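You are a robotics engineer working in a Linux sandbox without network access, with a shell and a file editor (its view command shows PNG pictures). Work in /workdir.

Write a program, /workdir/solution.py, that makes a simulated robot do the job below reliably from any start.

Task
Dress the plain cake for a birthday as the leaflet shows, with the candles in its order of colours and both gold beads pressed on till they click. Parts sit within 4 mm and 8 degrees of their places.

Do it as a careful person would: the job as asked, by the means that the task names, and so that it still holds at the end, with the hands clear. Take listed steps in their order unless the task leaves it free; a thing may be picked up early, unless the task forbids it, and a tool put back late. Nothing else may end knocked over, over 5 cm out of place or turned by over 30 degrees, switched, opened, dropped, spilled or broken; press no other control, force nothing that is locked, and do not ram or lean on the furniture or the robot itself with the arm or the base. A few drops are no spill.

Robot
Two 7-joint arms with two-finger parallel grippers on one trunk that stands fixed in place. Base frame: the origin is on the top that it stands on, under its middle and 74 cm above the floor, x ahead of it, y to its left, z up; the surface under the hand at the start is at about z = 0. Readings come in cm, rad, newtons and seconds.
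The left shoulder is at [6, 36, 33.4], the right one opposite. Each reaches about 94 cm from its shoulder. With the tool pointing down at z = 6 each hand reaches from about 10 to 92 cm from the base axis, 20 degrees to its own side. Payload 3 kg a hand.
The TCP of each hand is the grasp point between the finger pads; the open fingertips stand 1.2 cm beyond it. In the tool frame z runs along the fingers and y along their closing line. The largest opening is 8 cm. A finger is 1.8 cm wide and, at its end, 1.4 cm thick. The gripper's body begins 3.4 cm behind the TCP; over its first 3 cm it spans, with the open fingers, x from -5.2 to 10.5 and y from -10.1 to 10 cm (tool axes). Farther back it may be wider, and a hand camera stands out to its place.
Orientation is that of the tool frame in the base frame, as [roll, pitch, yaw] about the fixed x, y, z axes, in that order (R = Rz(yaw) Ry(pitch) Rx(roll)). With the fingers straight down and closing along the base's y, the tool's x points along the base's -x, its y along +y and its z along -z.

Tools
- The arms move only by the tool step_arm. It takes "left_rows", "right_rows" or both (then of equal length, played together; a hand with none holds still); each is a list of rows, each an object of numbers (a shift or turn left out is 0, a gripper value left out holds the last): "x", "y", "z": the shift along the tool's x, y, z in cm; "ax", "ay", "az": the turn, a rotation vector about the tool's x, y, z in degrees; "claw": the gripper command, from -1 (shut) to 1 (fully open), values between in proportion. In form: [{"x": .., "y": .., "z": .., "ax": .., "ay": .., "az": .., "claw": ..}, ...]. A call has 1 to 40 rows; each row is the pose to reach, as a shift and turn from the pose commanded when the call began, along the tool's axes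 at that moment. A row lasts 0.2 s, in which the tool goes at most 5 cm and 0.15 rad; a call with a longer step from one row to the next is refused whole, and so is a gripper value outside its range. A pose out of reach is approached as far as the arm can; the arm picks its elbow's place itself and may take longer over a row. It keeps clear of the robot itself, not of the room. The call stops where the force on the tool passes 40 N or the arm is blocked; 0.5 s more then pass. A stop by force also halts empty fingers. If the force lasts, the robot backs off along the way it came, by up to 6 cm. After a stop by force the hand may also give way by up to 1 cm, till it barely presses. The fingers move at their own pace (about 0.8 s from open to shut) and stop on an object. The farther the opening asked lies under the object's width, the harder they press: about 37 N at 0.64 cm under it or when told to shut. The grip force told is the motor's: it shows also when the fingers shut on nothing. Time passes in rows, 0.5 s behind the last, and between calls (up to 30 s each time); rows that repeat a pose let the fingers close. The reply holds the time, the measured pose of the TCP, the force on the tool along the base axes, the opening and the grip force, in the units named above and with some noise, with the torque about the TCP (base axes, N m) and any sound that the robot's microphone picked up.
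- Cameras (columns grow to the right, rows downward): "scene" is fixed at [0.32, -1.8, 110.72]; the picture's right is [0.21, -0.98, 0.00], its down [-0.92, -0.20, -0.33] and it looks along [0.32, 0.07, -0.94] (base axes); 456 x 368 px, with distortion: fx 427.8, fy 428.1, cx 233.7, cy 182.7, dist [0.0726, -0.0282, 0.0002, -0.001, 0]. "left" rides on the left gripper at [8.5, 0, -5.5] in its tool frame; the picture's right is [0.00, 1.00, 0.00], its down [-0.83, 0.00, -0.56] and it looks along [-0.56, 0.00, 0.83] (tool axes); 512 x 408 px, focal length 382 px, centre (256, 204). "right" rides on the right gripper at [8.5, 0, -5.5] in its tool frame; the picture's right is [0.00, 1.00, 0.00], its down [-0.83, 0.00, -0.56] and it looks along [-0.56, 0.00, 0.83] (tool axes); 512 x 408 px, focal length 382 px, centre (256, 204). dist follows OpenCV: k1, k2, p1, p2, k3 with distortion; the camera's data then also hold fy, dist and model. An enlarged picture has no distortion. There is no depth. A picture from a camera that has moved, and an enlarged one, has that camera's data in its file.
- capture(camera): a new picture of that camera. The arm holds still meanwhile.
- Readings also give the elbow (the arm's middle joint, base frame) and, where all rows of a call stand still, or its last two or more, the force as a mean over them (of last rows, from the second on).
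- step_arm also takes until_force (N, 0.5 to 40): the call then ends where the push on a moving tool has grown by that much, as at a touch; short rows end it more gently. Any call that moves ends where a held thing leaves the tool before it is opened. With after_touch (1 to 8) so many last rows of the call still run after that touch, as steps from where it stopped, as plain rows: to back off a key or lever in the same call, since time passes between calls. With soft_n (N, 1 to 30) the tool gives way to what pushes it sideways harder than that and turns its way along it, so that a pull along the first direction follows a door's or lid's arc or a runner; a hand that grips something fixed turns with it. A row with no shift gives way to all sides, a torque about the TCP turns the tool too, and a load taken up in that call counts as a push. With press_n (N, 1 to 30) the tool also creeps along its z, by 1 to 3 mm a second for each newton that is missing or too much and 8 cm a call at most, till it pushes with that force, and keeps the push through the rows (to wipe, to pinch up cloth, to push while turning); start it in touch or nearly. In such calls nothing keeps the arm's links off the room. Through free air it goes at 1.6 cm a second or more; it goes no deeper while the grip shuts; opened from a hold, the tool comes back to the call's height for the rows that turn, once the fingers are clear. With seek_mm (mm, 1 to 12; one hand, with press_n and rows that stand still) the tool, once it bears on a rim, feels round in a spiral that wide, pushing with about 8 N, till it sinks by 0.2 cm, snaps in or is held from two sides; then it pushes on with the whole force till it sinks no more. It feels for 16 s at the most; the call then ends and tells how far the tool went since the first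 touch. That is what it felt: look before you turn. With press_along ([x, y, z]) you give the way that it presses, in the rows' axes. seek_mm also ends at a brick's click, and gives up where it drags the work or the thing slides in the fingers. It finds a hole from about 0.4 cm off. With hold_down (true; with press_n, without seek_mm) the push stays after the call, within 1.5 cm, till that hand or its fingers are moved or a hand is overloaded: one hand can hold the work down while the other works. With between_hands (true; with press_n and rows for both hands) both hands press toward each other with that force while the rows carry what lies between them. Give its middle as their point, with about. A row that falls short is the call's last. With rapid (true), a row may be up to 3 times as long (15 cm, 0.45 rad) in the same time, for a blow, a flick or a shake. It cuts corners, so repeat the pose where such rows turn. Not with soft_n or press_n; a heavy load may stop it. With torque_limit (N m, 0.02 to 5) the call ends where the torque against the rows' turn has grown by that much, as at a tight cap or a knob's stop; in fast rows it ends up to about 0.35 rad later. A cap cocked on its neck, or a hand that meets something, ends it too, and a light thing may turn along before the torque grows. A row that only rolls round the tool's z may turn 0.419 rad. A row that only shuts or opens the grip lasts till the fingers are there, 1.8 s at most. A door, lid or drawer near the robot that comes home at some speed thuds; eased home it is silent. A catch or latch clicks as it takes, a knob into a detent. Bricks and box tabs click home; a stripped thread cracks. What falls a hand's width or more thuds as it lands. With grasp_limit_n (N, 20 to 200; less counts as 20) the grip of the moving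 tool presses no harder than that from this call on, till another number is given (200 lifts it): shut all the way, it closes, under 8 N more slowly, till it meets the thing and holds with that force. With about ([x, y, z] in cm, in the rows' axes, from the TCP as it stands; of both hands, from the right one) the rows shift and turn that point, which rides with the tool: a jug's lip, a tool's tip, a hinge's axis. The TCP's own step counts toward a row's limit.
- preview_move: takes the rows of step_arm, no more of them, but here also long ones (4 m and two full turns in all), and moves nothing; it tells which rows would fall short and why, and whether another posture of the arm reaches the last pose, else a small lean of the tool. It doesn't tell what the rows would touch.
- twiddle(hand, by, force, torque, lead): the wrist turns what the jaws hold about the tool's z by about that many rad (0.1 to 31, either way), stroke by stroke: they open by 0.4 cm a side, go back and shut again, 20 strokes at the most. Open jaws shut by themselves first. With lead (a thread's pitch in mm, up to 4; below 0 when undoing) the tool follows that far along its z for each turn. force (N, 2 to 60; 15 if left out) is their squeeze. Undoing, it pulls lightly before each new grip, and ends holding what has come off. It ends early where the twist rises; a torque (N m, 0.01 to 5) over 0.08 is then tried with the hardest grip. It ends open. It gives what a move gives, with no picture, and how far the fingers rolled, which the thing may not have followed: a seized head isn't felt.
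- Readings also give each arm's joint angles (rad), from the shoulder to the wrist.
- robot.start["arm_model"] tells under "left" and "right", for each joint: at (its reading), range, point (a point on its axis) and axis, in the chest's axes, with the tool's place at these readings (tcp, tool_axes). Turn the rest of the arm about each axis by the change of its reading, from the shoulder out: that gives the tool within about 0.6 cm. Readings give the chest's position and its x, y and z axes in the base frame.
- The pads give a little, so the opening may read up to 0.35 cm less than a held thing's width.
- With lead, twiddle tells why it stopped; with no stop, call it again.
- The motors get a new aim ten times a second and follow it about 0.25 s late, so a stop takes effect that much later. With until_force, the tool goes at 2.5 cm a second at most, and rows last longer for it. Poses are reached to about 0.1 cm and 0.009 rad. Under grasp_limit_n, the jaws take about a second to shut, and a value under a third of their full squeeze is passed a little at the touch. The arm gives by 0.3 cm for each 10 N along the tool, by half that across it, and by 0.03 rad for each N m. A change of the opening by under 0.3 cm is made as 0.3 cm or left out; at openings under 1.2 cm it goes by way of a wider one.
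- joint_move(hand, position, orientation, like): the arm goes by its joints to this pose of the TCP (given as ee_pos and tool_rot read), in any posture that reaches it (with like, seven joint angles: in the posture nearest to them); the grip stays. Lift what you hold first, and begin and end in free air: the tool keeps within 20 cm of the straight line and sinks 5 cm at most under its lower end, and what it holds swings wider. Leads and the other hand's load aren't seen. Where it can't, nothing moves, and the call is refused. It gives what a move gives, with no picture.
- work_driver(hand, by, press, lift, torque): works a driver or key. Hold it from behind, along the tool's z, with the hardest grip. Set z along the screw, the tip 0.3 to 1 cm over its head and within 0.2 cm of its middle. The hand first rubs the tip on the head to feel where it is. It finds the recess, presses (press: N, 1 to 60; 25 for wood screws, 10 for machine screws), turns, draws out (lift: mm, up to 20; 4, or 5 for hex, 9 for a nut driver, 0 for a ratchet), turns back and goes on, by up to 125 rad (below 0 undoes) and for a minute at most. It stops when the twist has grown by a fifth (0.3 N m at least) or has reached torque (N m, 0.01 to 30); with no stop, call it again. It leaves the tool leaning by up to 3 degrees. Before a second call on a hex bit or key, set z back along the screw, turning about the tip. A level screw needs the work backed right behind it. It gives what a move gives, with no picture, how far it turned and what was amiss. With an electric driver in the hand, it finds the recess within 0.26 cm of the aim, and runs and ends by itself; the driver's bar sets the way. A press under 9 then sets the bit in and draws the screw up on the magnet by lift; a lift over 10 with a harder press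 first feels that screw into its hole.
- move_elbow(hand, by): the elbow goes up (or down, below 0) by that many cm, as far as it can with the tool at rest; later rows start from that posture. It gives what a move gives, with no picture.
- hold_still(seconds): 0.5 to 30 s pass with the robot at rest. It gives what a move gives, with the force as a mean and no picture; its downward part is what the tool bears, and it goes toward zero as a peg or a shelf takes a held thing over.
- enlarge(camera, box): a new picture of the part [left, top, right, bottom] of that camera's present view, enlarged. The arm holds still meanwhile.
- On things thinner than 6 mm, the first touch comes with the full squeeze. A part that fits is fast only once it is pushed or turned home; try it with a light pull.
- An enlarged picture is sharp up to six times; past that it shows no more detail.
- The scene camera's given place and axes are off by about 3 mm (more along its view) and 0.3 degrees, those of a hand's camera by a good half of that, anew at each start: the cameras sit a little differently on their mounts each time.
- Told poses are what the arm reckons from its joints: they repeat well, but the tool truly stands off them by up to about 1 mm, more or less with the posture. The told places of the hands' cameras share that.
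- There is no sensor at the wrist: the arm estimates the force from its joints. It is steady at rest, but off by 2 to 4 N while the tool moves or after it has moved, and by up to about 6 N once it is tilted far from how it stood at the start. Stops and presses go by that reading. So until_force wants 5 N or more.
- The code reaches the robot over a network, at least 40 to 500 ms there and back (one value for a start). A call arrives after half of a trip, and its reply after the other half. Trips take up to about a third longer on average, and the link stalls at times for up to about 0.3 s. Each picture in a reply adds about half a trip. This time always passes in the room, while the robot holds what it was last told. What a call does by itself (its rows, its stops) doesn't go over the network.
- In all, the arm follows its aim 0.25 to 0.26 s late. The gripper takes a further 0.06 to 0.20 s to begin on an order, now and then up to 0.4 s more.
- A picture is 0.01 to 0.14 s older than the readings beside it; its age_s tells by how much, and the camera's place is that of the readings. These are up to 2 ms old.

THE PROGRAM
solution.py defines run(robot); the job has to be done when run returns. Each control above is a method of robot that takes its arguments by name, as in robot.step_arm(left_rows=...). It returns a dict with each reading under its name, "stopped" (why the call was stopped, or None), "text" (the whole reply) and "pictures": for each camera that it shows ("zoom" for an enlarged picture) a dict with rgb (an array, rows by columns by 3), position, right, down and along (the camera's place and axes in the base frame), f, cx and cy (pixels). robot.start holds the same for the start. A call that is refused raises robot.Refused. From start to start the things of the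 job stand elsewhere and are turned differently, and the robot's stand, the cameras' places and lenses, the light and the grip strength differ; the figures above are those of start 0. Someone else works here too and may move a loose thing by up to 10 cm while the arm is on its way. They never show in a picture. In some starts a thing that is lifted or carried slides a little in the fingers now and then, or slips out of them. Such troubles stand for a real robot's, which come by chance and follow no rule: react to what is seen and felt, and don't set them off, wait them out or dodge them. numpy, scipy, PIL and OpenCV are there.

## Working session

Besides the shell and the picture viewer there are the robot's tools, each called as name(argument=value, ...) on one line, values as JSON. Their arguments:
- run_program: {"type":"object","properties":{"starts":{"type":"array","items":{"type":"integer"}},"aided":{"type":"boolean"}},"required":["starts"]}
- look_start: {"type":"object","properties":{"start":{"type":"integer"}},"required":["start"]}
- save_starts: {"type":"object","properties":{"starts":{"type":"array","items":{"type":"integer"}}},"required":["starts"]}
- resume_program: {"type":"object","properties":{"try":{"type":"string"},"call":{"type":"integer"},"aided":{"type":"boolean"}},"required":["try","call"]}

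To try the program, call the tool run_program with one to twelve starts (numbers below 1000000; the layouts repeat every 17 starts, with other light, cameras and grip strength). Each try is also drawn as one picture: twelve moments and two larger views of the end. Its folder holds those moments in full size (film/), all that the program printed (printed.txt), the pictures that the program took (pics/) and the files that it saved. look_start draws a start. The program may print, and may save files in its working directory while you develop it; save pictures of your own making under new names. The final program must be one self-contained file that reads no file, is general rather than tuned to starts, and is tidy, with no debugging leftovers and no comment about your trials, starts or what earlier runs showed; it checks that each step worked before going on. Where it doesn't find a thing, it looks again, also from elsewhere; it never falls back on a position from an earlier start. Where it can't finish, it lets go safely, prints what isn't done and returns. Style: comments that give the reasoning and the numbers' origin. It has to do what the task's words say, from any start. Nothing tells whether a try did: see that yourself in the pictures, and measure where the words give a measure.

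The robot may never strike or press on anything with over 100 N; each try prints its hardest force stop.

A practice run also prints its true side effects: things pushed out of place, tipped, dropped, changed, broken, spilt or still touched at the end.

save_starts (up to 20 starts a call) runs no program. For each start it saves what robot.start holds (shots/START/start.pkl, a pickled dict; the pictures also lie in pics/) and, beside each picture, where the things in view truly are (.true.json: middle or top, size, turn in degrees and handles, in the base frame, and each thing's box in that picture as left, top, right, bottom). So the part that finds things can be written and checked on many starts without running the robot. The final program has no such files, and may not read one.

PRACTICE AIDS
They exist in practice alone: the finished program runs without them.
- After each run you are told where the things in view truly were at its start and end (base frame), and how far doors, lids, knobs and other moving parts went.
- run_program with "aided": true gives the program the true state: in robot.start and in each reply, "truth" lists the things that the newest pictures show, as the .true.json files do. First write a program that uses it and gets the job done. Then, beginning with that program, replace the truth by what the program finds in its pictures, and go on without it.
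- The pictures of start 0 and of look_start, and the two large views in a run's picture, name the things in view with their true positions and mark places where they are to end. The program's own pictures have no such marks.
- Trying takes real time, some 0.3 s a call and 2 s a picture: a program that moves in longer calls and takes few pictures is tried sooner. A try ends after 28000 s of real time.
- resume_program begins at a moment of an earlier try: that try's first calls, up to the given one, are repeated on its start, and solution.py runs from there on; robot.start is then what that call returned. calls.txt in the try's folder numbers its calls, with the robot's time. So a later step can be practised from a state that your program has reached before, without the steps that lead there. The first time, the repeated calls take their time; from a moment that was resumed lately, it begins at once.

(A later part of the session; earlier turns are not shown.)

```bash
cd /workdir && sed -n 1,290p src/p8_job.py
```

```text
# ---------------------------------------------------------------- the job

class Place:
    """Where one part belongs: in a hole of the cake, or on the parts that fill other places."""

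    def __init__(self, name, kind, colour=None, hole=None, on=(), after=()):
        self.name, self.kind, self.colour, self.hole, self.on = name, kind, colour or kind.colours[0], hole, on
        self.needs, self.part = [*on, *after], None

    def marks(self, scene):
        """The things whose poses fix this place."""
        return [place.part for place in self.on] or [scene.cake]

    def mouths(self, scene):
        """The points at which the part first meets what takes it."""
        if self.on:
            return np.array([apply(part.estimate.T, EZ * part.kind.shape.solids[0].high[2])
                             for part in self.marks(scene)])
        return apply(scene.cake.estimate.T, [(*self.hole, CAKE_TOP)])

    def goal(self, scene):
        mouths = self.mouths(scene)
        along = mouths[-1] - mouths[0] if len(mouths) > 1 else scene.cake.estimate.T[:3, 0]
        return pose(mouths.mean(0) - EZ * self.kind.entry, turn_z(np.arctan2(along[1], along[0])))

    def holds(self, scene, part):
        """Whether a part sits here. In its hole it slides home by itself; out of it, it leans or is over 1 cm high."""
        near = norm(part.estimate.centre - apply(self.goal(scene), self.kind.shape.centre)) < 0.6
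        return near and (part.clicked if self.kind is BEAD else angle_between(part.estimate.T[:3, 2], EZ) < 8 * DEG)

    def expected(self, scene, depth_doubt):
        """Where a part that sits here must be, give or take the fit's play and the arm's error."""
        goal = self.goal(scene)
        return Estimate.about(self.kind.shape, goal, (0.08, 0.08, depth_doubt), np.array([0.5, 0.5, 0.3]) * DEG,
                              pivot=goal[:3, 3] + EZ * self.kind.entry)


class Job:
    # Places on the table to look down on. The first three show its middle and both sides; the rest, its fringes.
    OUTLOOKS = [np.array((x, y, 0.0)) for x, y in ((36, 0), (36, -30), (36, 30), (22, -12), (22, 12), (48, -42),
                                                   (48, 42), (24, -54), (24, 54), (44, 0))]
    ROUNDS = 14     # steps (picks, hand-overs, tries to place) that one part may take

    def __init__(self, robot):
        self.arms = {side: Arm(robot, side) for side in SHOULDER}
        self.scene, self.places, self.shunned = Scene(), [], []
        self.last_seen, self.cake_in_doubt = None, False

    # ------------------------------------------------------------ getting about

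    def travel(self, arm, joints, make_room=True):
        """Takes an arm through free air; the other one first gets out of its way."""
        other = self.arms[OTHER[arm.side]]
        if make_room:
            self.travel(other, parked_joints(other.side), make_room=False)
        if np.abs(arm.joints - joints).max() < 0.03:
            return
        for tries_left in range(5, -1, -1):
            try:
                for stop in Router(arm, joints, self.scene.world() + other.body()).stops():
                    arm.swing(stop)
                    self.check_load(arm)
                break
            except Refusal as refusal:
                self.scene.barred.append((arm.side, refusal.joints))
                if not tries_left or np.array_equal(refusal.joints, joints):
                    raise
        arm.rest()
        self.check_load(arm)

    def check_load(self, arm):
        """If the part has slipped out, it is noted as lying somewhere below the hand."""
        if arm.has_lost():
            part = arm.let_go(arm.grip.opening)
            self.lose(part, part.estimate.centre)
            raise Trouble(f'the {part.kind.name} slipped out of the hand')

    def lose(self, part, near):
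        self.scene.parts = [other for other in self.scene.parts if other is not part]
        self.last_seen = self.scene.surface(near)

    def go_look(self, target, distance, slants, facing=None, without=None):
        """Brings a free hand's camera to look at a target, and returns that arm."""
        free = [arm for arm in self.arms.values() if not arm.part]
        arm, joints = viewpoint(free, self.scene.world(without), target, distance, slants, facing)
        self.travel(arm, joints)
        return arm

    # ------------------------------------------------------------ finding things

    def find_leaflet(self):
        """Finds the leaflet, which stands at the back of the table, and returns the candles' colours in its order."""
        for y in (0, 20, -20, 40, -40):
            arm = self.go_look(np.array([42, y, 27.0]), 30, (42, 35), facing=np.pi)
            view = arm.picture()
            arm.calibrate(view)
            guesses = [Estimate.about(LEAFLET, pose((x, y + dy, 0.8), turn_z((yaw - 90) * DEG) @ turn(EX * LEAFLET_LEAN)),
                                      (1, 2.5, 0.1), (0.005, 0.005, 2 * DEG))
                       for x in range(40, 59, 3) for dy in (-16, -8, 0, 8, 16) for yaw in (-8, -4, 0, 4, 8)]
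            self.scene.leaflet = fit = best_fits(guesses, view, 6)[0]
            drawn = apply(fit.T, DRAWN_CANDLES)
            if fit.support > 0.35 and view.shows(view.project(drawn), 20).all():
                view = arm.picture(drawn, 8)
                fit = fit.loosened(0.1).fitted([view])
                stroke = np.outer(np.linspace(-0.5, 0.5, 11), EY)
                readings = []
                # The strokes are 4 mm wide, so a few sideways shifts are tried and the clearest reading is kept.
                for shift in np.linspace(-0.2, 0.2, 9):
                    seen = np.array([tint_at(view, apply(fit.T, at + stroke + EX * shift)) for at in DRAWN_CANDLES])
                    match = (seen - seen.mean(0)) @ unit([TINTS[colour] for colour in CANDLE_COLOURS]).T
                    order = linear_sum_assignment(-match)[1]
                    readings.append((match[range(5), order].min(), [CANDLE_COLOURS[i] for i in order]))
                clarity, order = max(readings)
                if clarity > 0.1:
                    return order
            self.scene.leaflet = None
        raise Trouble('the leaflet could not be read')

    def look_for_cake(self, arm, view):
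        middle = rosette_ring(view)
        return self.scene.fit_cake(arm.picture([middle + EZ * CAKE_TOP], 9), middle)

    def find_cake_again(self):
        for place in [self.scene.cake.estimate.centre] + self.OUTLOOKS[:3]:
            arm = self.go_look(place, 50, (0, 15, 30))
            if self.look_for_cake(arm, arm.picture()):
                return
        raise Trouble('the cake cannot be found')

    def find_board(self, near):
        arm = self.go_look(near, 50, (0, 10, 20))
        for T, half in patches(arm.picture(), 'teal', 0.8, 1):
            if half.min() > 11 and norm(T[:2, 3] - near[:2]) < 20:
                if board := self.scene.fit_board(arm.picture([T[:3, 3]], 16), T):
                    # What stands in a rack shows best from the side.
                    slots, T = apply(self.scene.boards[board], board.slots) + EZ * 5, self.scene.boards[board]
                    arm = self.go_look(slots.mean(0), 38, (30, 20, 40, 10), np.arctan2(-T[1, 1], -T[0, 1]))
                    return self.scene.take_stock(arm.picture(slots, 7), board)

    def find_tray(self, near):
        arm = self.go_look(near, 45, (0, 10, 20))
        for T, half in patches(arm.picture(), 'blue', TRAY_TOP, 3)[:1]:
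            self.scene.fit_tray(arm.picture([T[:3, 3] + EZ * TRAY_TOP], 11), T)

    def survey(self):
        """Finds the cake, the tray and the boards with what stands in their racks."""
        for count, place in enumerate(self.OUTLOOKS):
            if count >= 3 and self.scene.cake and len(self.scene.boards) == len(BOARDS):
                return
            arm = self.go_look(place, 55, (0, 10, 20))
            view = arm.picture()
            arm.calibrate(view)
            if not self.scene.cake:
                self.look_for_cake(arm, view)
            for T, half in patches(view, 'teal', 0.8, 1):
                if half.min() > 5 and all(norm(T[:3, 3] - known[:3, 3]) > 16 for known in self.scene.boards.values()):
                    self.find_board(T[:3, 3])
            for T, half in patches(view, 'blue', TRAY_TOP, 3)[:1] if self.scene.tray is None else ():
                self.find_tray(T[:3, 3])
        if not self.scene.cake:
            raise Trouble('the cake cannot be found')

    def missing(self):
        """The kind and colour of each part that the job needs and whose whereabouts are not known."""
        wanted = [(place.kind, place.colour) for place in self.places]
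        for part in self.scene.parts + [arm.part for arm in self.arms.values() if arm.part]:
            if (part.kind, part.colour) in wanted:
                wanted.remove((part.kind, part.colour))
        return wanted

    def search(self, outlooks, cake_weight):
        """Looks down from one place after another till no loose part is missing."""
        for place, height, slants in outlooks:
            if not self.missing():
                return
            try:
                arm = self.go_look(place, height, slants)
            except Trouble:
                continue
            view = arm.picture()
            for colour in dict.fromkeys(colour for _, colour in self.missing()):
                for spot in itertools.islice(self.scene.spots(view, colour, cake_weight), 8):
                    kinds = dict.fromkeys(kind for kind, wanted in self.missing() if wanted == colour)
                    if not kinds:
                        break
                    self.examine(arm, spot, kinds, colour)

    def examine(self, arm, spot, kinds, colour):
        view = arm.picture([spot + EZ], 2.5 * max(kind.shape.reach for kind in kinds))
        fit, kind = max(((self.scene.identify(view, kind, spot)[0], kind) for kind in kinds),
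                        key=lambda entry: entry[0].evidence)
        if fit.support > 0.5 and fit.evidence > 1.5 and not self.scene.is_taken(fit.centre):
            self.scene.parts.append(Part(kind, colour, fit))

    def search_everywhere(self, near=None):
        """The cake is full of gleams and pink, so it is searched only near where a part was lost, or late."""
        if near is not None:
            self.search([(near, 42, (0, 10, 20)), (near, 36, (35, 25))], 0.3)
        self.search([(place, 55, (0, 10, 20)) for place in self.OUTLOOKS[2::-1] + self.OUTLOOKS[3:5]], 0)
        self.search([(place, 50, (10, 0, 20)) for place in self.OUTLOOKS], 0.3)

    def study(self, part):
        """Makes sure how a loose part lies: from above, then aslant till one reading stands out."""
        kind, centre = part.kind, part.estimate.centre
        distance = 20 + 1.5 * kind.shape.reach
        arm = self.go_look(centre, distance, (0, 10, 20, 30), without=part)
        view = arm.picture([centre], kind.shape.reach + 2.5)
        rivals, reading = self.scene.identify(view, kind, self.scene.surface(centre), part), 1
        for turned in (0, 2, -2) if rivals[0].support > 0.45 else ():
            T = rivals[0].T
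            # A banner is looked at from its flat side, anything else from its foot's.
            side = -T[:3, 2] if kind.round else T[:3, 1] * np.sign(T[:3, 1] @ (view.eye - rivals[0].centre + EX))
            facing = np.arctan2(side[1], side[0]) + turned if turned or np.hypot(*side[:2]) > 0.4 else None
            arm = self.go_look(rivals[0].centre, distance, (40, 30, 50, 20), facing, part)
            view = arm.picture([rivals[0].centre], kind.shape.reach + 1.5)
            rivals = best_fits([rival.loosened(0.12, 2 * DEG) for rival in rivals], view, 5, self.scene.screens(part))
            unlike = [rival for rival in rivals if angle_between(rival.T[:3, 2], rivals[0].T[:3, 2]) > 15 * DEG
                      and (kind.round or abs(rival.T[:3, 2] @ rivals[0].T[:3, 2]) < 0.9)]
            # Glare may wash out the banner's words, which alone tell its top from its foot.
            reading = uprightness(view, rivals[0]) if kind is BANNER else 1
            if (rivals[0].support > 0.5 and abs(reading) > 0.28
                    and all(rivals[0].evidence > rival.evidence + 1 for rival in unlike)):
                break
        if rivals[0].support < 0.45 or self.scene.is_taken(rivals[0].centre, part):
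            self.lose(part, centre)
            raise Trouble(f'the {kind.name} is no longer where it was')
        part.estimate, part.eye = self.scene.settled(rivals[0], kind), view.eye
        # One that stands is seldom upside down, so that takes a clear reading.
        if reading < -0.25 * abs(part.estimate.T[2, 2]):
            part.estimate.T = part.estimate.T @ pose(2 * kind.shape.centre, turn_y(np.pi))

    # ------------------------------------------------------------ handling a part

    def pick(self, part, place):
        if not part.racked:
            self.study(part)
        if place.holds(self.scene, part):
            place.part, part.place = part, place
            return
        if part.clicked:
            raise Trouble('it is fast on a pole that is out of place')
        kind = part.kind
        part.origin = part.estimate.T
        part.crowded = elbow_room(self.scene.world(part), part.estimate.centre[None])[0] < 7
        planner = Planner(self.scene, part, place.goal(self.scene), self.shunned)
        # A part that is hemmed in gets a rough grip only at the second time of asking; its neighbours may go first.
        plan = planner.picking() or (part.failures > 1 and planner.rough_picking())
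        if not plan:
            raise Trouble(f'there is no way to take the {kind.name}')
        side, grip, stance = plan
        arm = self.arms[side]
        self.travel(arm, stance.joints)
        arm.open_to(grip.opening)
        try:
            for above, stray in ((stance.rise, NUDGED), (0, None)):
                view = arm.picture(apply(part.estimate.T, kind.shape.box), 1)
                if not part.follow(view, self.scene.screens(part), stray):
                    if part.racked:
                        self.lose(part, part.estimate.centre)
                    raise Trouble(f'the {kind.name} has moved')
                target = aim(stance.tool, kind, part.estimate.T, grip.held)
                self.keep_to_plan(arm, target, stance, grip.opening, part)
                arm.reach(shifted(target, EZ * above))
            arm.shut_on(part, grip)
            part.racked = False
            self.scene.parts.remove(part)
        except Trouble:
            self.shunned.append((side, stance.tool))
            arm.open_to(grip.opening)
            raise
        finally:
            arm.withdraw(stance)
        self.check_load(arm)

    def keep_to_plan(self, arm, target, stance, opening, part=None):
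        """A corrected pose may differ a little from the planned one, as long as the hand still has room."""
        shift = norm(target[:3, 3] - stance.tool[:3, 3])
        twist = Rotation.from_matrix(target[:3, :3].T @ stance.tool[:3, :3]).magnitude()
        tips, rest = self.scene.world(part).hand_room(shifted(target, EZ * 0.15)[None], opening, 1)[:, 0]
        if shift > 1 or twist > 12 * DEG or tips <= 0 or rest < -0.05:
            raise Trouble(f'the {arm.side} hand needs a new plan')

    def see_load(self, arm, view, screens):
        """Measures how the part sits in the fingers now; it may have slid or turned between the pads."""
        self.check_load(arm)
        pivot, held = EZ * 0.3, arm.held
        guesses = [held.loosened(0.01, 0.1 * DEG).favoured(0.5)]
        for angle in (-20, -10, 0, 10, 20):
            T = pose(pivot, turn_y(angle * DEG)) @ shifted(held.T, -pivot)
            guesses.append(Estimate.about(held.shape, T, (0.3, 0.02, 0.3), np.array([0.5, 5, 0.5]) * DEG, pivot))
```

```bash
cd /workdir && sed -n 291,560p src/p8_job.py
```

```text
        fit = best_fits([guess.moved(arm.tool) for guess in guesses], view, 4, screens)[0]
        if fit.support > 0.35:
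            arm.held = fit.moved(inverse(arm.tool))
        return fit.support > 0.35

    def hand_over(self, giver, meeting):
        taker, part, grip = self.arms[OTHER[giver.side]], giver.part, meeting.grip
        self.travel(giver, meeting.giver)
        taker.open_to(grip.opening)
        self.travel(taker, meeting.taker, make_room=False)
        giver.rest()
        self.check_load(giver)
        part.estimate, start = giver.held.moved(giver.tool).loosened(0.1), taker.tool
        try:
            for short, stray in ((2, (0.4, 8 * DEG)), (0, None)):
                view = taker.picture(apply(part.estimate.T, part.kind.shape.box), 1)
                if not part.follow(view, [giver.screen()], stray):
                    raise Trouble(f'the {part.kind.name} is not to be seen in the other hand')
                giver.held = part.estimate.moved(inverse(giver.tool))
                target = aim(start, part.kind, part.estimate.T, grip.held)
                if hand_world(giver.tool, giver.opening).hand_room(target[None], grip.opening, 1).min() <= 0:
                    raise Trouble('the hands need a new plan')
                taker.reach(target @ pose(-EZ * short), guard=12)
            taker.shut_on(part, grip)
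        except Trouble:
            taker.open_to(grip.opening)
            taker.glide(start)
            giver.rest()
            raise
        giver.let_go(giver.grip.opening)
        giver.glide(giver.tool @ pose(-EZ * BACK), 1.0)
        self.travel(giver, parked_joints(giver.side), make_room=False)

    def lay_down(self, arm, stance):
        self.travel(arm, stance.joints)
        # The guard ends the way down if the part meets the table early.
        arm.reach(shifted(stance.tool, EZ * stance.rise))
        arm.glide(stance.tool, 0.2, guard=6)
        self.check_load(arm)
        self.scene.parts.append(arm.let_go(for_leaving(arm.grip).opening))
        arm.withdraw(stance)

    def look_ahead(self, arm, place, marks, stray=None):
        """Measures the held part, and the things that fix its place, in one picture. Tells whether they are there."""
        shape = place.kind.shape
        points = np.vstack([place.mouths(self.scene), apply(arm.tool @ arm.held.T, shape.box)])
        view = arm.picture(points, 1.5) if place.on else arm.picture()
        if not self.see_load(arm, view, self.scene.screens()):
            raise Trouble(f'the {place.kind.name} is not to be seen in the hand')
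        return all([mark.follow(view, self.scene.screens(mark) + [(shape, arm.tool @ arm.held.T)], stray)
                    for mark in marks])

    def sight_place(self, arm, place, stance):
        """Finds a place exactly, from high enough for the held part not to hide it."""
        for under in place.on:
            under.part.estimate = under.expected(self.scene, 0.03)
        # A slanting camera may have to come lower to show the place at all.
        if not arm.outlook().shows(arm.outlook().project(place.mouths(self.scene)), 40).all():
            arm.reach(shifted(stance.tool, EZ * stance.rise))
        start, asides = arm.tool, [0]
        if place.kind is BANNER:
            # The camera looks along the banner, which hides the poles unless the hand steps aside.
            world = self.scene.world()
            asides = [y for y in (3.5, -3.5) if world.hand_room((start @ pose(EY * y))[None], 1, 2).min() > 1] or [0]
        for y, stray in zip(asides, (NUDGED, None)):
            if y:
                arm.reach(start @ pose(EY * y))
            if not self.look_ahead(arm, place, place.marks(self.scene), stray) and stray:
                self.cake_in_doubt = True
                raise Trouble('its place is not where it was')

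    def line_up(self, arm, place, stance):
        """Brings the part to 4 mm over its place. Returns the tool's pose at home."""
        kind = place.kind
        self.sight_place(arm, place, stance)
        # One camera tells least well how far off the part is, so a second and third try allow for that either way.
        ahead = unit((arm.tool @ MOUNT)[:3, 2] * (1, 1, 0)) * (0, 0.15, -0.15)[arm.setbacks - 1]
        for count, gap in enumerate((2.0, 0.4, 0.4, 0.4)):
            if count > 1:
                self.look_ahead(arm, place, [] if place.on else place.marks(self.scene))
            home = shifted(aim(stance.tool, kind, place.goal(self.scene), arm.held.T), ahead)
            self.keep_to_plan(arm, home, stance, for_leaving(arm.grip).opening)
            over = shifted(home, EZ * (kind.entry + gap))
            miss = (over - arm.tool) @ arm.held.T[:, 3]
            if count > 1 and norm(miss[:2]) < 0.05 and abs(miss[2]) < 0.2:
                break
            arm.reach(over, 1.0)
        return home

    def press_bead(self, arm, home):
        """Pushes the bead down its pole a millimetre at a time till it clicks, which takes 25 N at the most."""
        idle, start, clicks, pushed = arm.force[2], arm.tool, arm.clicks, 0
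        while arm.clicks == clicks and arm.force[2] - idle < 32 and pushed < 3.0:
            step = 0.12 if arm.force[2] - idle > 4 or arm.tool[2, 3] < home[2, 3] + 0.6 else 0.25
            arm.glide(shifted(arm.tool, -EZ * step))
            pushed += step
            # A push that builds up while the bead is still high means that it sits on the pole's end.
            if arm.force[2] - idle > 8 and arm.tool[2, 3] > home[2, 3] + BEAD.entry - 0.3:
                break
        # Pressed all the way down, it is home even if the click was not heard.
        bottomed = arm.force[2] - idle >= 32 and abs(arm.tool[2, 3] - home[2, 3]) < 0.25
        # The arm is a spring: it is eased back before the fingers open.
        arm.rise(max(pushed - (start[2, 3] - arm.tool[2, 3]), 0))
        return bottomed or arm.clicks > clicks

    def push_home(self, arm, kind, home):
        """Lowers a loosely fitting part, the first bit slowly. Once it is well in, it may slide the rest by itself."""
        for left, step, guard in ((kind.entry - 0.5, 0.08, 6), (0.3 if kind is BANNER else 0.08, 0.25, 8)):
            if arm.glide(shifted(home, EZ * left), step, guard)['stopped']:
                break
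        return arm.tool[2, 3] - home[2, 3] < 0.5 * kind.entry

    def insert(self, arm, place, stance):
        self.travel(arm, stance.joints)
        kind, part = place.kind, arm.part
        try:
            home = self.line_up(arm, place, stance)
            went_in = self.press_bead(arm, home) if kind is BEAD else self.push_home(arm, kind, home)
            # A part that has slipped out this close to its place may well have slid into it.
            if not went_in and not arm.has_lost():
                raise Trouble('it did not go in')
            part.clicked = went_in and kind is BEAD
            self.scene.parts.append(arm.let_go(for_leaving(arm.grip).opening))
        finally:
            arm.withdraw(stance)
        view = arm.picture(apply(place.goal(self.scene), kind.shape.box), 1.5)
        if not self.sits(view, part, place) and not part.clicked:
            raise Trouble('it is not seen to sit right')
        place.part, part.place = part, place

    def sits(self, view, part, place):
        part.estimate = place.expected(self.scene, 0.2)
        return part.follow(view, self.scene.screens(part), (0.4, 3 * DEG)) and place.holds(self.scene, part)

    def fill(self, place):
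        """Gets one place filled, deciding anew after each step from what is known then."""
        self.shunned, troubles = [], []
        for _ in range(self.ROUNDS):
            try:
                self.advance(place)
                troubles.clear()
            except Trouble as trouble:
                print(f'{place.name}: {trouble}')
                troubles.append(str(trouble))
            # The same trouble five times running will not go away; it may once other parts are out of the way.
            if place.part or troubles[-5:].count(troubles and troubles[-1]) == 5:
                break
        self.empty_hands()

    def advance(self, place):
        for arm in self.arms.values():
            if arm.part:
                arm.rest()
                self.check_load(arm)
        if self.cake_in_doubt:
            self.cake_in_doubt = False
            self.find_cake_again()
        arm = next((arm for arm in self.arms.values() if arm.part), None)
        if arm is None:
            for board, T in list(self.scene.boards.items()):
                if board.kind is place.kind and (place.kind, place.colour) in self.missing():
                    self.find_board(T[:3, 3])
            if (place.kind, place.colour) in self.missing():
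                self.search_everywhere(self.last_seen)
            parts = [part for part in self.scene.parts
                     if not part.place and (part.kind, part.colour) == (place.kind, place.colour)]
            if not parts:
                raise Trouble('it cannot be found')
            goal = place.goal(self.scene)[:3, 3]
            part = min(parts, key=lambda part: norm(part.estimate.centre - goal) + 8 * part.failures)
            part.failures += 1
            return self.pick(part, place)
        planner = Planner(self.scene, arm.part, place.goal(self.scene), self.shunned)
        grip = arm.grip._replace(held=arm.held.T)
        arm.setbacks += 1
        if arm.setbacks <= 3 and (stance := planner.placing(arm.side, grip)):
            self.shunned.append((arm.side, stance.tool))
            self.insert(arm, place, stance)
        elif arm.setbacks <= 3 and (meeting := planner.handing_over(arm.side, grip)):
            self.hand_over(arm, meeting)
        elif stance := planner.laying_down(arm.side, grip) or planner.laying_down(arm.side, grip, anyhow=True):
            self.lay_down(arm, stance)
        else:
            raise Trouble('there is no way on with this grip')

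    def empty_hands(self):
        """Puts down what is still held: at an open place if there is a way, or else gently straight below."""
        for arm in self.arms.values():
            if arm.part:
                planner = Planner(self.scene, arm.part, None, [])
                with contextlib.suppress(Trouble):
                    if stance := planner.laying_down(arm.side, arm.grip._replace(held=arm.held.T), anyhow=True):
                        self.lay_down(arm, stance)
            if arm.part:
                drop = arm.tool[2, 3] - self.scene.surface(arm.tool[:3, 3])[2]
                arm.glide(shifted(arm.tool, -EZ * drop), 1.0, guard=6)
                self.scene.parts.append(arm.let_go(arm.grip.opening))
                arm.rise(10)

    # ------------------------------------------------------------ the whole

    def lay_out(self, colours):
        """The places in the leaflet's order. The arc is filled from its middle, where fingers have the least room."""
        poles = [Place(f'{side} pole', POLE, hole=hole) for side, hole in zip(('left', 'right'), POLE_HOLES)]
        banner = Place('banner', BANNER, on=poles)
        beads = [Place(f'bead on the {pole.name}', BEAD, on=[pole], after=[banner]) for pole in poles]
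        holders = [Place(f'holder {i + 1}', HOLDER, hole=hole) for i, hole in enumerate(HOLDER_HOLES)]
        candles = [Place(f'{colour} candle', CANDLE, colour, on=[holder]) for colour, holder in zip(colours, holders)]
        self.places = [*poles, banner, *beads] + [row[i] for row in (holders, candles) for i in (2, 1, 3, 0, 4)]

    def inspect(self):
        """Looks at the work from up to four sides. A part that none of them shows in its place is to be done again."""
        doubtful = [place for place in self.places if place.part]
        for facing in (np.pi, 2, -2, None):
            if not doubtful:
                return
            middle = self.scene.cake.estimate.centre + EZ * 5
            arm = self.go_look(middle, 34, (45, 35, 55), facing)
            view = arm.picture([middle], 12)
            doubtful = [place for place in doubtful if not self.sits(view, place.part, place)]
            if len(doubtful) > len(self.places) / 2:
                self.find_cake_again()
        # What carries a part that is seen to sit right must sit right itself.
        for place in doubtful[::-1]:
            if not any(place in other.needs and other.part for other in self.places):
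                place.part.place = None
                place.part = None

    def dress_cake(self):
        for arm in self.arms.values():
            arm.rise(14)
        self.lay_out(self.find_leaflet())
        self.survey()
        self.search_everywhere()
        for _ in range(3):
            for place in self.places:
                if not place.part and all(other.part for other in place.needs):
                    self.fill(place)
            self.inspect()
            if all(place.part for place in self.places):
                return

    def finish(self):
        """Lets go of everything, clears the hands and tells what is not done."""
        with contextlib.suppress(Trouble):
            self.empty_hands()
        for arm in self.arms.values():
            with contextlib.suppress(Trouble):
                self.travel(arm, parked_joints(arm.side), make_room=False)
        undone = [place.name for place in self.places if not place.part] if self.places else ['everything']
        print('Not done: ' + ', '.join(undone) if undone else 'The cake is dressed.')


def run(robot):
    job = Job(robot)
    try:
        job.dress_cake()
    except Trouble as trouble:
        print('Stopped:', trouble)
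    finally:
        job.finish()
```

```bash
cd /workdir && cat src/p4_parts.py
```

```text
# ---------------------------------------------------------------- the things of the job
# All sizes are measured from the things. Each has z up and its origin under its middle, as it is to stand.

# Colours as (log red / green, log green / blue), which light and shade leave nearly unchanged.
TINTS = {'white': (0, 0), 'gold': (0.25, 0.9), 'pink': (0.45, -0.15), 'teal': (-0.45, 0.03), 'wood': (0.13, 0.21),
         'red': (0.85, 0.07), 'yellow': (0.16, 0.97), 'green': (-0.75, 0.55), 'blue': (-0.57, -0.54),
         'purple': (0.31, -0.65)}
CANDLE_COLOURS = ('red', 'yellow', 'green', 'blue', 'purple')


def cake_top(solids=()):
    """The pink rings round the cake's holes, and what stands on it."""
    rings = [((*hole, 7.52), radius) for hole in POLE_HOLES + HOLDER_HOLES for radius in (0.83, 0.52)]
    return Shape((0, 0, CAKE_TOP), 0.08, 0.15, solids, circles=rings)


def rectangle(x0, x1, y0, y1, z):
    return [(x0, y0, z), (x1, y0, z), (x1, y1, z), (x0, y1, z), (x0, y0, z)]


POLE_PROFILE = [
    (0, 0, 0, 0), (0.1, 0, 0.5, 0), (0.3, 0.6, 0, 0), (0.3, 2.3, 0.3, 0), (0.75, 2.3, 0.6, 0), (0.75, 2.6, 0.6, 0),
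    (0.3, 2.6, 0.3, 0), (0.3, 9.5, 0.3, 0), (0.65, 9.5, 0.6, 0), (0.65, 10.8, 0.6, 0), (0.3, 10.8, 0.3, 0),
    (0.3, 14.88, 0.3, 0), (0.18, 15, 0.5, 0), (0, 15, 0, 0)]
SLEEVE_PROFILE = [(0.36, 0, 1, 0), (0.65, 0, 0.7, 0), (0.65, 3, 0.7, 0), (0.36, 3, 1, 0), (0.36, 0, 1, 0)]
# On both faces of the banner's web: its two long edges, and both edges of the printed frame but for the corners.
BANNER_LINES = [line for y in (-0.15, 0.15) for side in (-1, 1) for line in (
    *([(-x, y, 1.5 + side * z), (x, y, 1.5 + side * z)] for x, z in ((5.35, 1.5), (4.9, 1.295), (4.9, 1.195))),
    *([(side * x, y, 0.5), (side * x, y, 2.5)] for x in (5.22, 5.12)))]
# How much of the height of "HAPPY BIRTHDAY" is white, in tenths, at each millimetre from left to right.
BANNER_INK = np.array(list(
    '0599479925986994399656439975652378962000059968964994699699624996249956993799599638977972378852000'), float)
BEAD_PROFILE = [
    (0, 0.9, 0, 0), (0.33, 0.9, 0, 0), (0.33, 0, 2, 0), (0.6, 0, 0, 0), (0.815, 0.25, 0, 0), (0.855, 0.77, 0, 0),
    (0.845, 1.19, 0, 0), (0.62, 1.56, 0, 0), (0.2, 1.7, 0, 0), (0, 1.71, 0, 0)]
HOLDER_PROFILE = [
    (0, 0, 0, 0), (0.075, 0, 0.5, 0), (0.24, 0.55, 0, 0), (0.24, 2.11, 0.4, 0), (0.93, 2.11, 0, 0.03),
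    (1.03, 2.11, 0.6, 0.03), (1.03, 2.41, 0.6, 0.03), (0.93, 2.41, 0, 0), (0.82, 2.41, 0.4, 0), (0.82, 3.7, 0.7, 0),
    (0.52, 3.7, 1, 0), (0.52, 2.41, 0, 0), (0, 2.41, 0, 0)]
CANDLE_PROFILE = [
    (0, 0, 0, 0), (0.4, 0, 0.5, 0), (0.48, 0.16, 0, 0.03), (0.465, 6.5, 0, 0.02), (0.12, 7.23, 0.3, 0),
    (0.05, 7.23, 0, 0), (0.05, 7.83, 0.5, 0), (0, 7.83, 0, 0)]

# The cake's y points from the arc of holders to the banner. The holders' holes run from left to right.
CAKE_TOP = 7.5
POLE_HOLES = [(-6, 3.6), (6, 3.6)]
HOLDER_HOLES = [(6.2 * np.sin(a * DEG), -6.2 * np.cos(a * DEG)) for a in (-74, -37, 0, 37, 74)]
CAKE_BULK = Shape((0, 0, 3.75), 1, 1, [Lathe([(0, 0, 0, 0), (9.2, 0, 0, 0), (9.2, 7.5, 0, 0), (0, 7.5, 0, 0)])])
# The piped rosettes round its rim.
RIM_RADIUS = 8.55
ROSETTES = np.array([(RIM_RADIUS * np.cos(a), RIM_RADIUS * np.sin(a), 7.7, 0.7) for a in np.arange(0, 360, 5) * DEG])

# The blue tray with the tea towel is no part of the job, but parts may lie hard by it.
TRAY_HALF, TRAY_TOP, TOWEL_TOP = np.array([8.45, 7.5]), 4.0, 4.8
TRAY = Shape((0, 0, TRAY_TOP), 0.2, 0.3, [Block((*-TRAY_HALF + 0.3, 0), (*TRAY_HALF - 0.3, TRAY_TOP))], rough=0.05,
             chains=[[(*(TRAY_HALF - inset) * (x, y), TRAY_TOP) for inset in insets] for x, y in ((1, 1), (-1, -1))
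                     for insets in ([(0, 1), (0, 2 * TRAY_HALF[1] - 1)], [(1, 0), (2 * TRAY_HALF[0] - 1, 0)])])

# The leaflet's sheet, from the middle of its lower edge: A3, with the frames of eight panels, leaning back.
LEAFLET = Shape((0, 15, 0), 0.3, 0.5, rough=0.04, chains=[
    rectangle(-21, 21, 0, 29.7, 0), rectangle(-20, 20, 0.75, 26.75, 0), [(-20, 13.7, 0), (20, 13.7, 0)],
    *([(x, 0.75, 0), (x, 26.75, 0)] for x in (-10, 0, 10))])
LEAFLET_LEAN = 60 * DEG
# The middles of the five candles, from left to right, in its picture of the finished cake.
DRAWN_CANDLES = np.array([(2.64, 7.9, 0), (3.16, 6.9, 0), (4.4, 6.5, 0), (5.92, 6.5, 0), (7.12, 7.1, 0)])


class Grip(NamedTuple):
    """A way to hold a part, or a stack of them."""
    held: np.ndarray        # the part's pose in the tool frame
    width: np.ndarray       # the opening that the part leaves
    opening: np.ndarray     # the opening to come and go with
    cost: np.ndarray
    rough: np.ndarray       # whether the part may shift as the fingers shut, so that it can only be laid down again

    def at(self, index):
        return Grip(*(field[index] for field in self))


def side_grips(half_thickness, low, high):
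    """Grips across a part, between two heights of it, with its axis at any angle in the plane of the pads.

    The pads have to lie on a good length of that stretch, and keep 1.5 mm off anything thicker beside it.
    """
    middle = (low + high) / 2
    half = float(half_thickness(0.0, middle))
    plane = np.stack(np.meshgrid(np.arange(-3, 3.01, 0.1), np.arange(-4, 4, 0.05)), -1).reshape(-1, 2)
    bulges = plane[half_thickness(plane[:, 0], plane[:, 1] + middle) > half + 0.03]
    stretch = np.outer(np.arange(low, high, 0.04) - middle, (0, 1))
    offsets = np.stack(np.meshgrid(np.arange(-9, 10) * 0.1, np.arange(-3, 19) * 0.1), -1).reshape(-1, 1, 2)
    for angle in np.arange(0, 360, 10) * DEG:
        R = turn_y(angle)[::2, ::2]
        near, line = bulges @ R.T + offsets, stretch @ R.T + offsets
        fouled = ((np.abs(near[..., 0]) < PAD_HIGH[0] + 0.15) & (near[..., 1] < PAD_HIGH[1] + 0.15)).any(1)
        inset = np.minimum(line - PAD_LOW, PAD_HIGH - line).min(2)
        length, inset = 0.04 * (inset > 0.1).sum(1), inset.max(1)
        costs = 0.6 / np.clip(length, 0.1, 1.6) + 0.2 / np.clip(inset, 0.1, 0.8) + 0.05 * np.abs(offsets[:, 0, 0])
        costs[fouled | (length < 0.45) | (inset < 0.3)] = np.inf
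        # The best offset, and ever shallower ones for where the table or a neighbour stops the fingertips early.
        outward = offsets[:, 0] @ np.array([(-0.7, 0.7), (0, 1), (0.5, 0.87)]).T
        for best in {np.argmin(costs - weight * way) for way in outward.T for weight in (0, 0.4, 1.2, 5)}:
            if np.isfinite(costs[best]):
                x, z = offsets[best, 0]
                yield Grip(pose((x, 0, z), turn_y(angle)) @ pose(-EZ * middle), 2 * half,
                           2 * half + 1.1, costs[best], False)


def lathe_skin(lathe):
    """Points on the surface, 3 mm apart along the profile."""
    profile = np.stack([lathe.r, lathe.z], 1)
    r, z = np.vstack([along_line(a, b, 0.3)[1:] for a, b in zip(profile, profile[1:])]).T
    return (turn_z(np.arange(12) * np.pi / 6)[:, None] @ np.stack([r, 0 * r, z], 1)[..., None]).reshape(-1, 3) + lathe.at


def lathe_balls(lathe):
    heights = along_line(lathe.low[2], lathe.high[2], 0.4)
    radii = lathe.radius_at(heights[:, None] + np.linspace(-0.2, 0.2, 9)).max(1)
    heights = np.clip(heights, lathe.low[2] + 0.7 * radii, lathe.high[2] - 0.7 * radii)
    return np.column_stack([np.outer(heights, EZ) + lathe.at, radii])


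class Kind:
    """A sort of round part.

    rests are the tilts (degrees) at which it stays put when loose, the handiest first, and leans those at which
    it may be propped; stretches are the (lowest, highest) heights to grip it at; the part goes entry cm deep
    into or over what takes it; squeeze is in N; showy lists the places, from its centre, that may catch the eye.
    """
    spins = pose(rotation=turn_z(np.arange(0, 360, 10) * DEG))
    round = True

    def __init__(self, name, colours, shape, rests, leans, stretches, entry, squeeze=25, showy=()):
        self.name, self.colours, self.shape, self.stretches = name, colours, shape, stretches
        self.rests, self.leans, self.entry, self.squeeze = rests, leans, entry, squeeze
        self.showy = np.array([(0, 0, 0), *showy], float)
        self.balls, self.skin = self.make_hull()
        # Gleams and blur move the outline of so small a thing by a tenth of a millimetre or so.
        shape.size_doubt = 0.02

    def make_hull(self):
        return lathe_balls(self.shape.solids[0]), lathe_skin(self.shape.solids[0])

    def make_grips(self):
        def half_thickness(aside, height):
            return np.sqrt(np.maximum(self.shape.solids[0].radius_at(height) ** 2 - aside ** 2, 0))
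        return [grip for stretch in self.stretches for grip in side_grips(half_thickness, *stretch)]

    def grips(self):
        """All grips in which the part keeps off the gripper's body."""
        grips = Grip(*map(np.array, zip(*self.make_grips())))
        room = room_to_hand(apply(grips.held, self.balls[:, :3]), 0, HAND[2:]) - self.balls[:, 3]
        return grips.at(room.min(1) > 0.2)

    def between_pads(self, held, margin=0.0):
        """The least and greatest y of what lies between the pads, widened by a margin, of a part held so."""
        x, y, z = np.moveaxis(apply(held.astype(np.float32), self.skin.astype(np.float32)), -1, 0)
        inside = (np.abs(x) < PAD_HIGH[0] + margin) & (z < PAD_HIGH[1] + margin)
        return np.where(inside, y, 9).min(-1), np.where(inside, y, -9).max(-1)

    def centred(self, held):
        """Where the fingers push a part to as they shut."""
        return shifted(held, -EY * np.mean(self.between_pads(held)))

    def rough_grips(self, T, count):
        """Grips drawn at random, from any side and also off the fingers' middle, for a part in a tight spot."""
        draw = np.random.default_rng(count).uniform
        roll, aside = 30 * DEG * draw(-1, 1, count) ** 3, 3 * draw(-1, 1, count) ** 3
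        R = tool_rotation(draw(0, 2 * np.pi, count), draw(-45, 25, count) * DEG)
        R = R @ Rotation.from_rotvec(np.outer(roll, EX)).as_matrix()
        cores = self.cores()[draw(0, len(self.cores()), count).astype(int)]
        offsets = np.stack([draw(-0.55, 0.55, count), aside, draw(0.1, 0.85, count)], 1)
        held = pose(offsets, np.swapaxes(R, 1, 2)) @ pose(-apply(T, cores)) @ T
        (low, high), opening = self.between_pads(held), 2 * np.abs(self.between_pads(held, 0.25)).max(0) + 0.7
        cost = 2 * (high - low) / (high - low).min() + np.abs(low + high) + 2 * np.abs(roll) + norm(offsets[:, ::2], axis=1)
        grips = Grip(held, high - low, np.maximum(opening, 1.3), cost, np.ones(count, bool))
        return grips.at((opening < 7.9) & (high - low < 4))

    def cores(self):
        """Points on the axis that a rough grip has to enclose."""
        return np.outer(np.mean(self.stretches, 1), EZ)

    def resting(self, place, azimuth, tilt):
        return self.standing_on(place, turn_z(azimuth) @ (turn_y(tilt) if self.round else turn(EX * tilt)))

    def heading(self, T):
        """The azimuth with which resting() comes nearest to this pose."""
        return np.arctan2(*T[1::-1, 2 if self.round else 0])

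    def standing_on(self, place, R):
        """The pose, turned so, with its centre over a place and its lowest point on it."""
        return pose(place - R @ self.shape.centre * (1, 1, 0) - EZ * (self.skin @ R[2]).min(), R)

    def squared(self, T):
        """A round part's pose, spun about its axis so that its y is level."""
        if not self.round:
            return T
        return pose(T[:3, 3], turn_z(np.arctan2(T[1, 2], T[0, 2])) @ turn_y(angle_between(T[:3, 2], EZ)))


class BannerKind(Kind):
    """Two sleeves, 12 cm apart along x, and a web between them."""
    spins = pose(rotation=turn_z(np.array([0, np.pi])))
    round = False

    def make_hull(self):
        sleeves = self.shape.solids[:2]
        web = np.array([(x, 0, z, 0.25) for x in np.linspace(-5, 5, 15) for z in (0.3, 1.5, 2.7)])
        faces = [(x, y, z) for x in np.linspace(-5.3, 5.3, 22) for y in (-0.15, 0.15) for z in np.linspace(0, 3, 6)]
        return np.vstack([*map(lathe_balls, sleeves), web]), np.vstack([*map(lathe_skin, sleeves), faces])

    def cores(self):
        return np.array([(x, 0, z) for x in (-6, 6) for z in (0.8, 1.5, 2.2)], float)

    def make_grips(self):
        def half_thickness(aside, height):
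            return 0.15 + 0 * (aside + height)
        grips = [grip for stretch in self.stretches for grip in side_grips(half_thickness, *stretch)
                 if abs(grip.held[2, 2]) > 0.7]
        # Lying flat, it is taken by a sleeve's ends: the web would buckle if squeezed edge to edge.
        for x, lean, tilt, depth in itertools.product((-6.3, 6.3), range(0, 360, 15), (-90, 90), (0.5, 0.7, 0.85)):
            held = pose(EZ * depth, turn_y(lean * DEG) @ turn(EX * tilt * DEG)) @ pose((-x, 0, -1.5))
            grips.append(Grip(held, 3, 4, 1 + depth, False))
        return grips


POLE = Kind('pole', ['gold'], Shape((0, 0, 7.5), 0.08, 0.2, [Lathe(POLE_PROFILE)]),
            rests=[90], leans=[0, 80, 100], stretches=[(11.8, 14.8), (5, 8)], entry=2.3,
            showy=[(0, 0, 2.65), (0, 0, -5)])
BANNER = BannerKind('banner', ['pink'], Shape(
    (0, 0, 1.5), 0.1, 0.2, [Lathe(SLEEVE_PROFILE, (x, 0, 0)) for x in (-6, 6)] + [
        Block((-5.4, -0.15, 0), (5.4, 0.15, 3))], chains=BANNER_LINES),
    rests=[0, 90], leans=[15, 75], stretches=[(1.3, 2.9), (0.1, 1.7)], entry=4.2, showy=[(6, 0, 0)])
# The squeeze has to pass the 25 N that a push fit may take on to the bead.
BEAD = Kind('bead', ['gold'], Shape((0, 0, 0.85), 0.04, 0.08, [Lathe(BEAD_PROFILE)]),
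            rests=[0, 88, 124, 180], leans=[], stretches=[(0.3, 1.2)], entry=0.85, squeeze=37)
HOLDER = Kind('holder', ['white'], Shape((0, 0, 1.85), 0.07, 0.12, [Lathe(HOLDER_PROFILE)]),
              rests=[100, 180], leans=[0, 25, 50, 75, 125, 150], stretches=[(2.45, 3.7), (0.55, 2.1)], entry=2.11)
CANDLE = Kind('candle', CANDLE_COLOURS, Shape((0, 0, 3.6), 0.1, 0.15, [Lathe(CANDLE_PROFILE)]),
              rests=[90], leans=[0, 70, 110], stretches=[(4, 6.4), (0.3, 2.7)], entry=1.3)


class Board:
    """One of the two boards that the parts come on: its racks (their middles in y) and what stands in them."""
    PLATE = (-12.5, -12, 0), (12.5, 12, 0.8)

    def __init__(self, racks, kind, slots, holes=(), pegs=()):
        self.kind, self.slots = kind, np.array(slots, float)
        self.racks = [((-11, y - 1.5, 0.8), (11, y + 1.5, 3.2)) for y in racks]
        self.pegs = np.reshape([(x, y, z, 0.35) for x, y in pegs for z in (1, 1.5, 2)], (-1, 4))
        blocks = [Block(*rack) for rack in self.racks]
        outlines = [rectangle(low[0], high[0], low[1], high[1], high[2]) for low, high in [self.PLATE] + self.racks]
        self.shape = Shape((0, 0, 0.8), 0.25, 0.4, blocks, outlines, [((x, y, 3.2), 0.33) for x, y in holes])


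BOARDS = (Board([7], POLE, [(x, 7, 0.9) for x in (-5, 5)], pegs=[(-6, -1), (6, -1)]),
          Board([4, -6], CANDLE, [(4.4 * k, 4, 0.8) for k in range(-2, 3)], [(4.4 * k, -6) for k in range(-2, 3)]))
```

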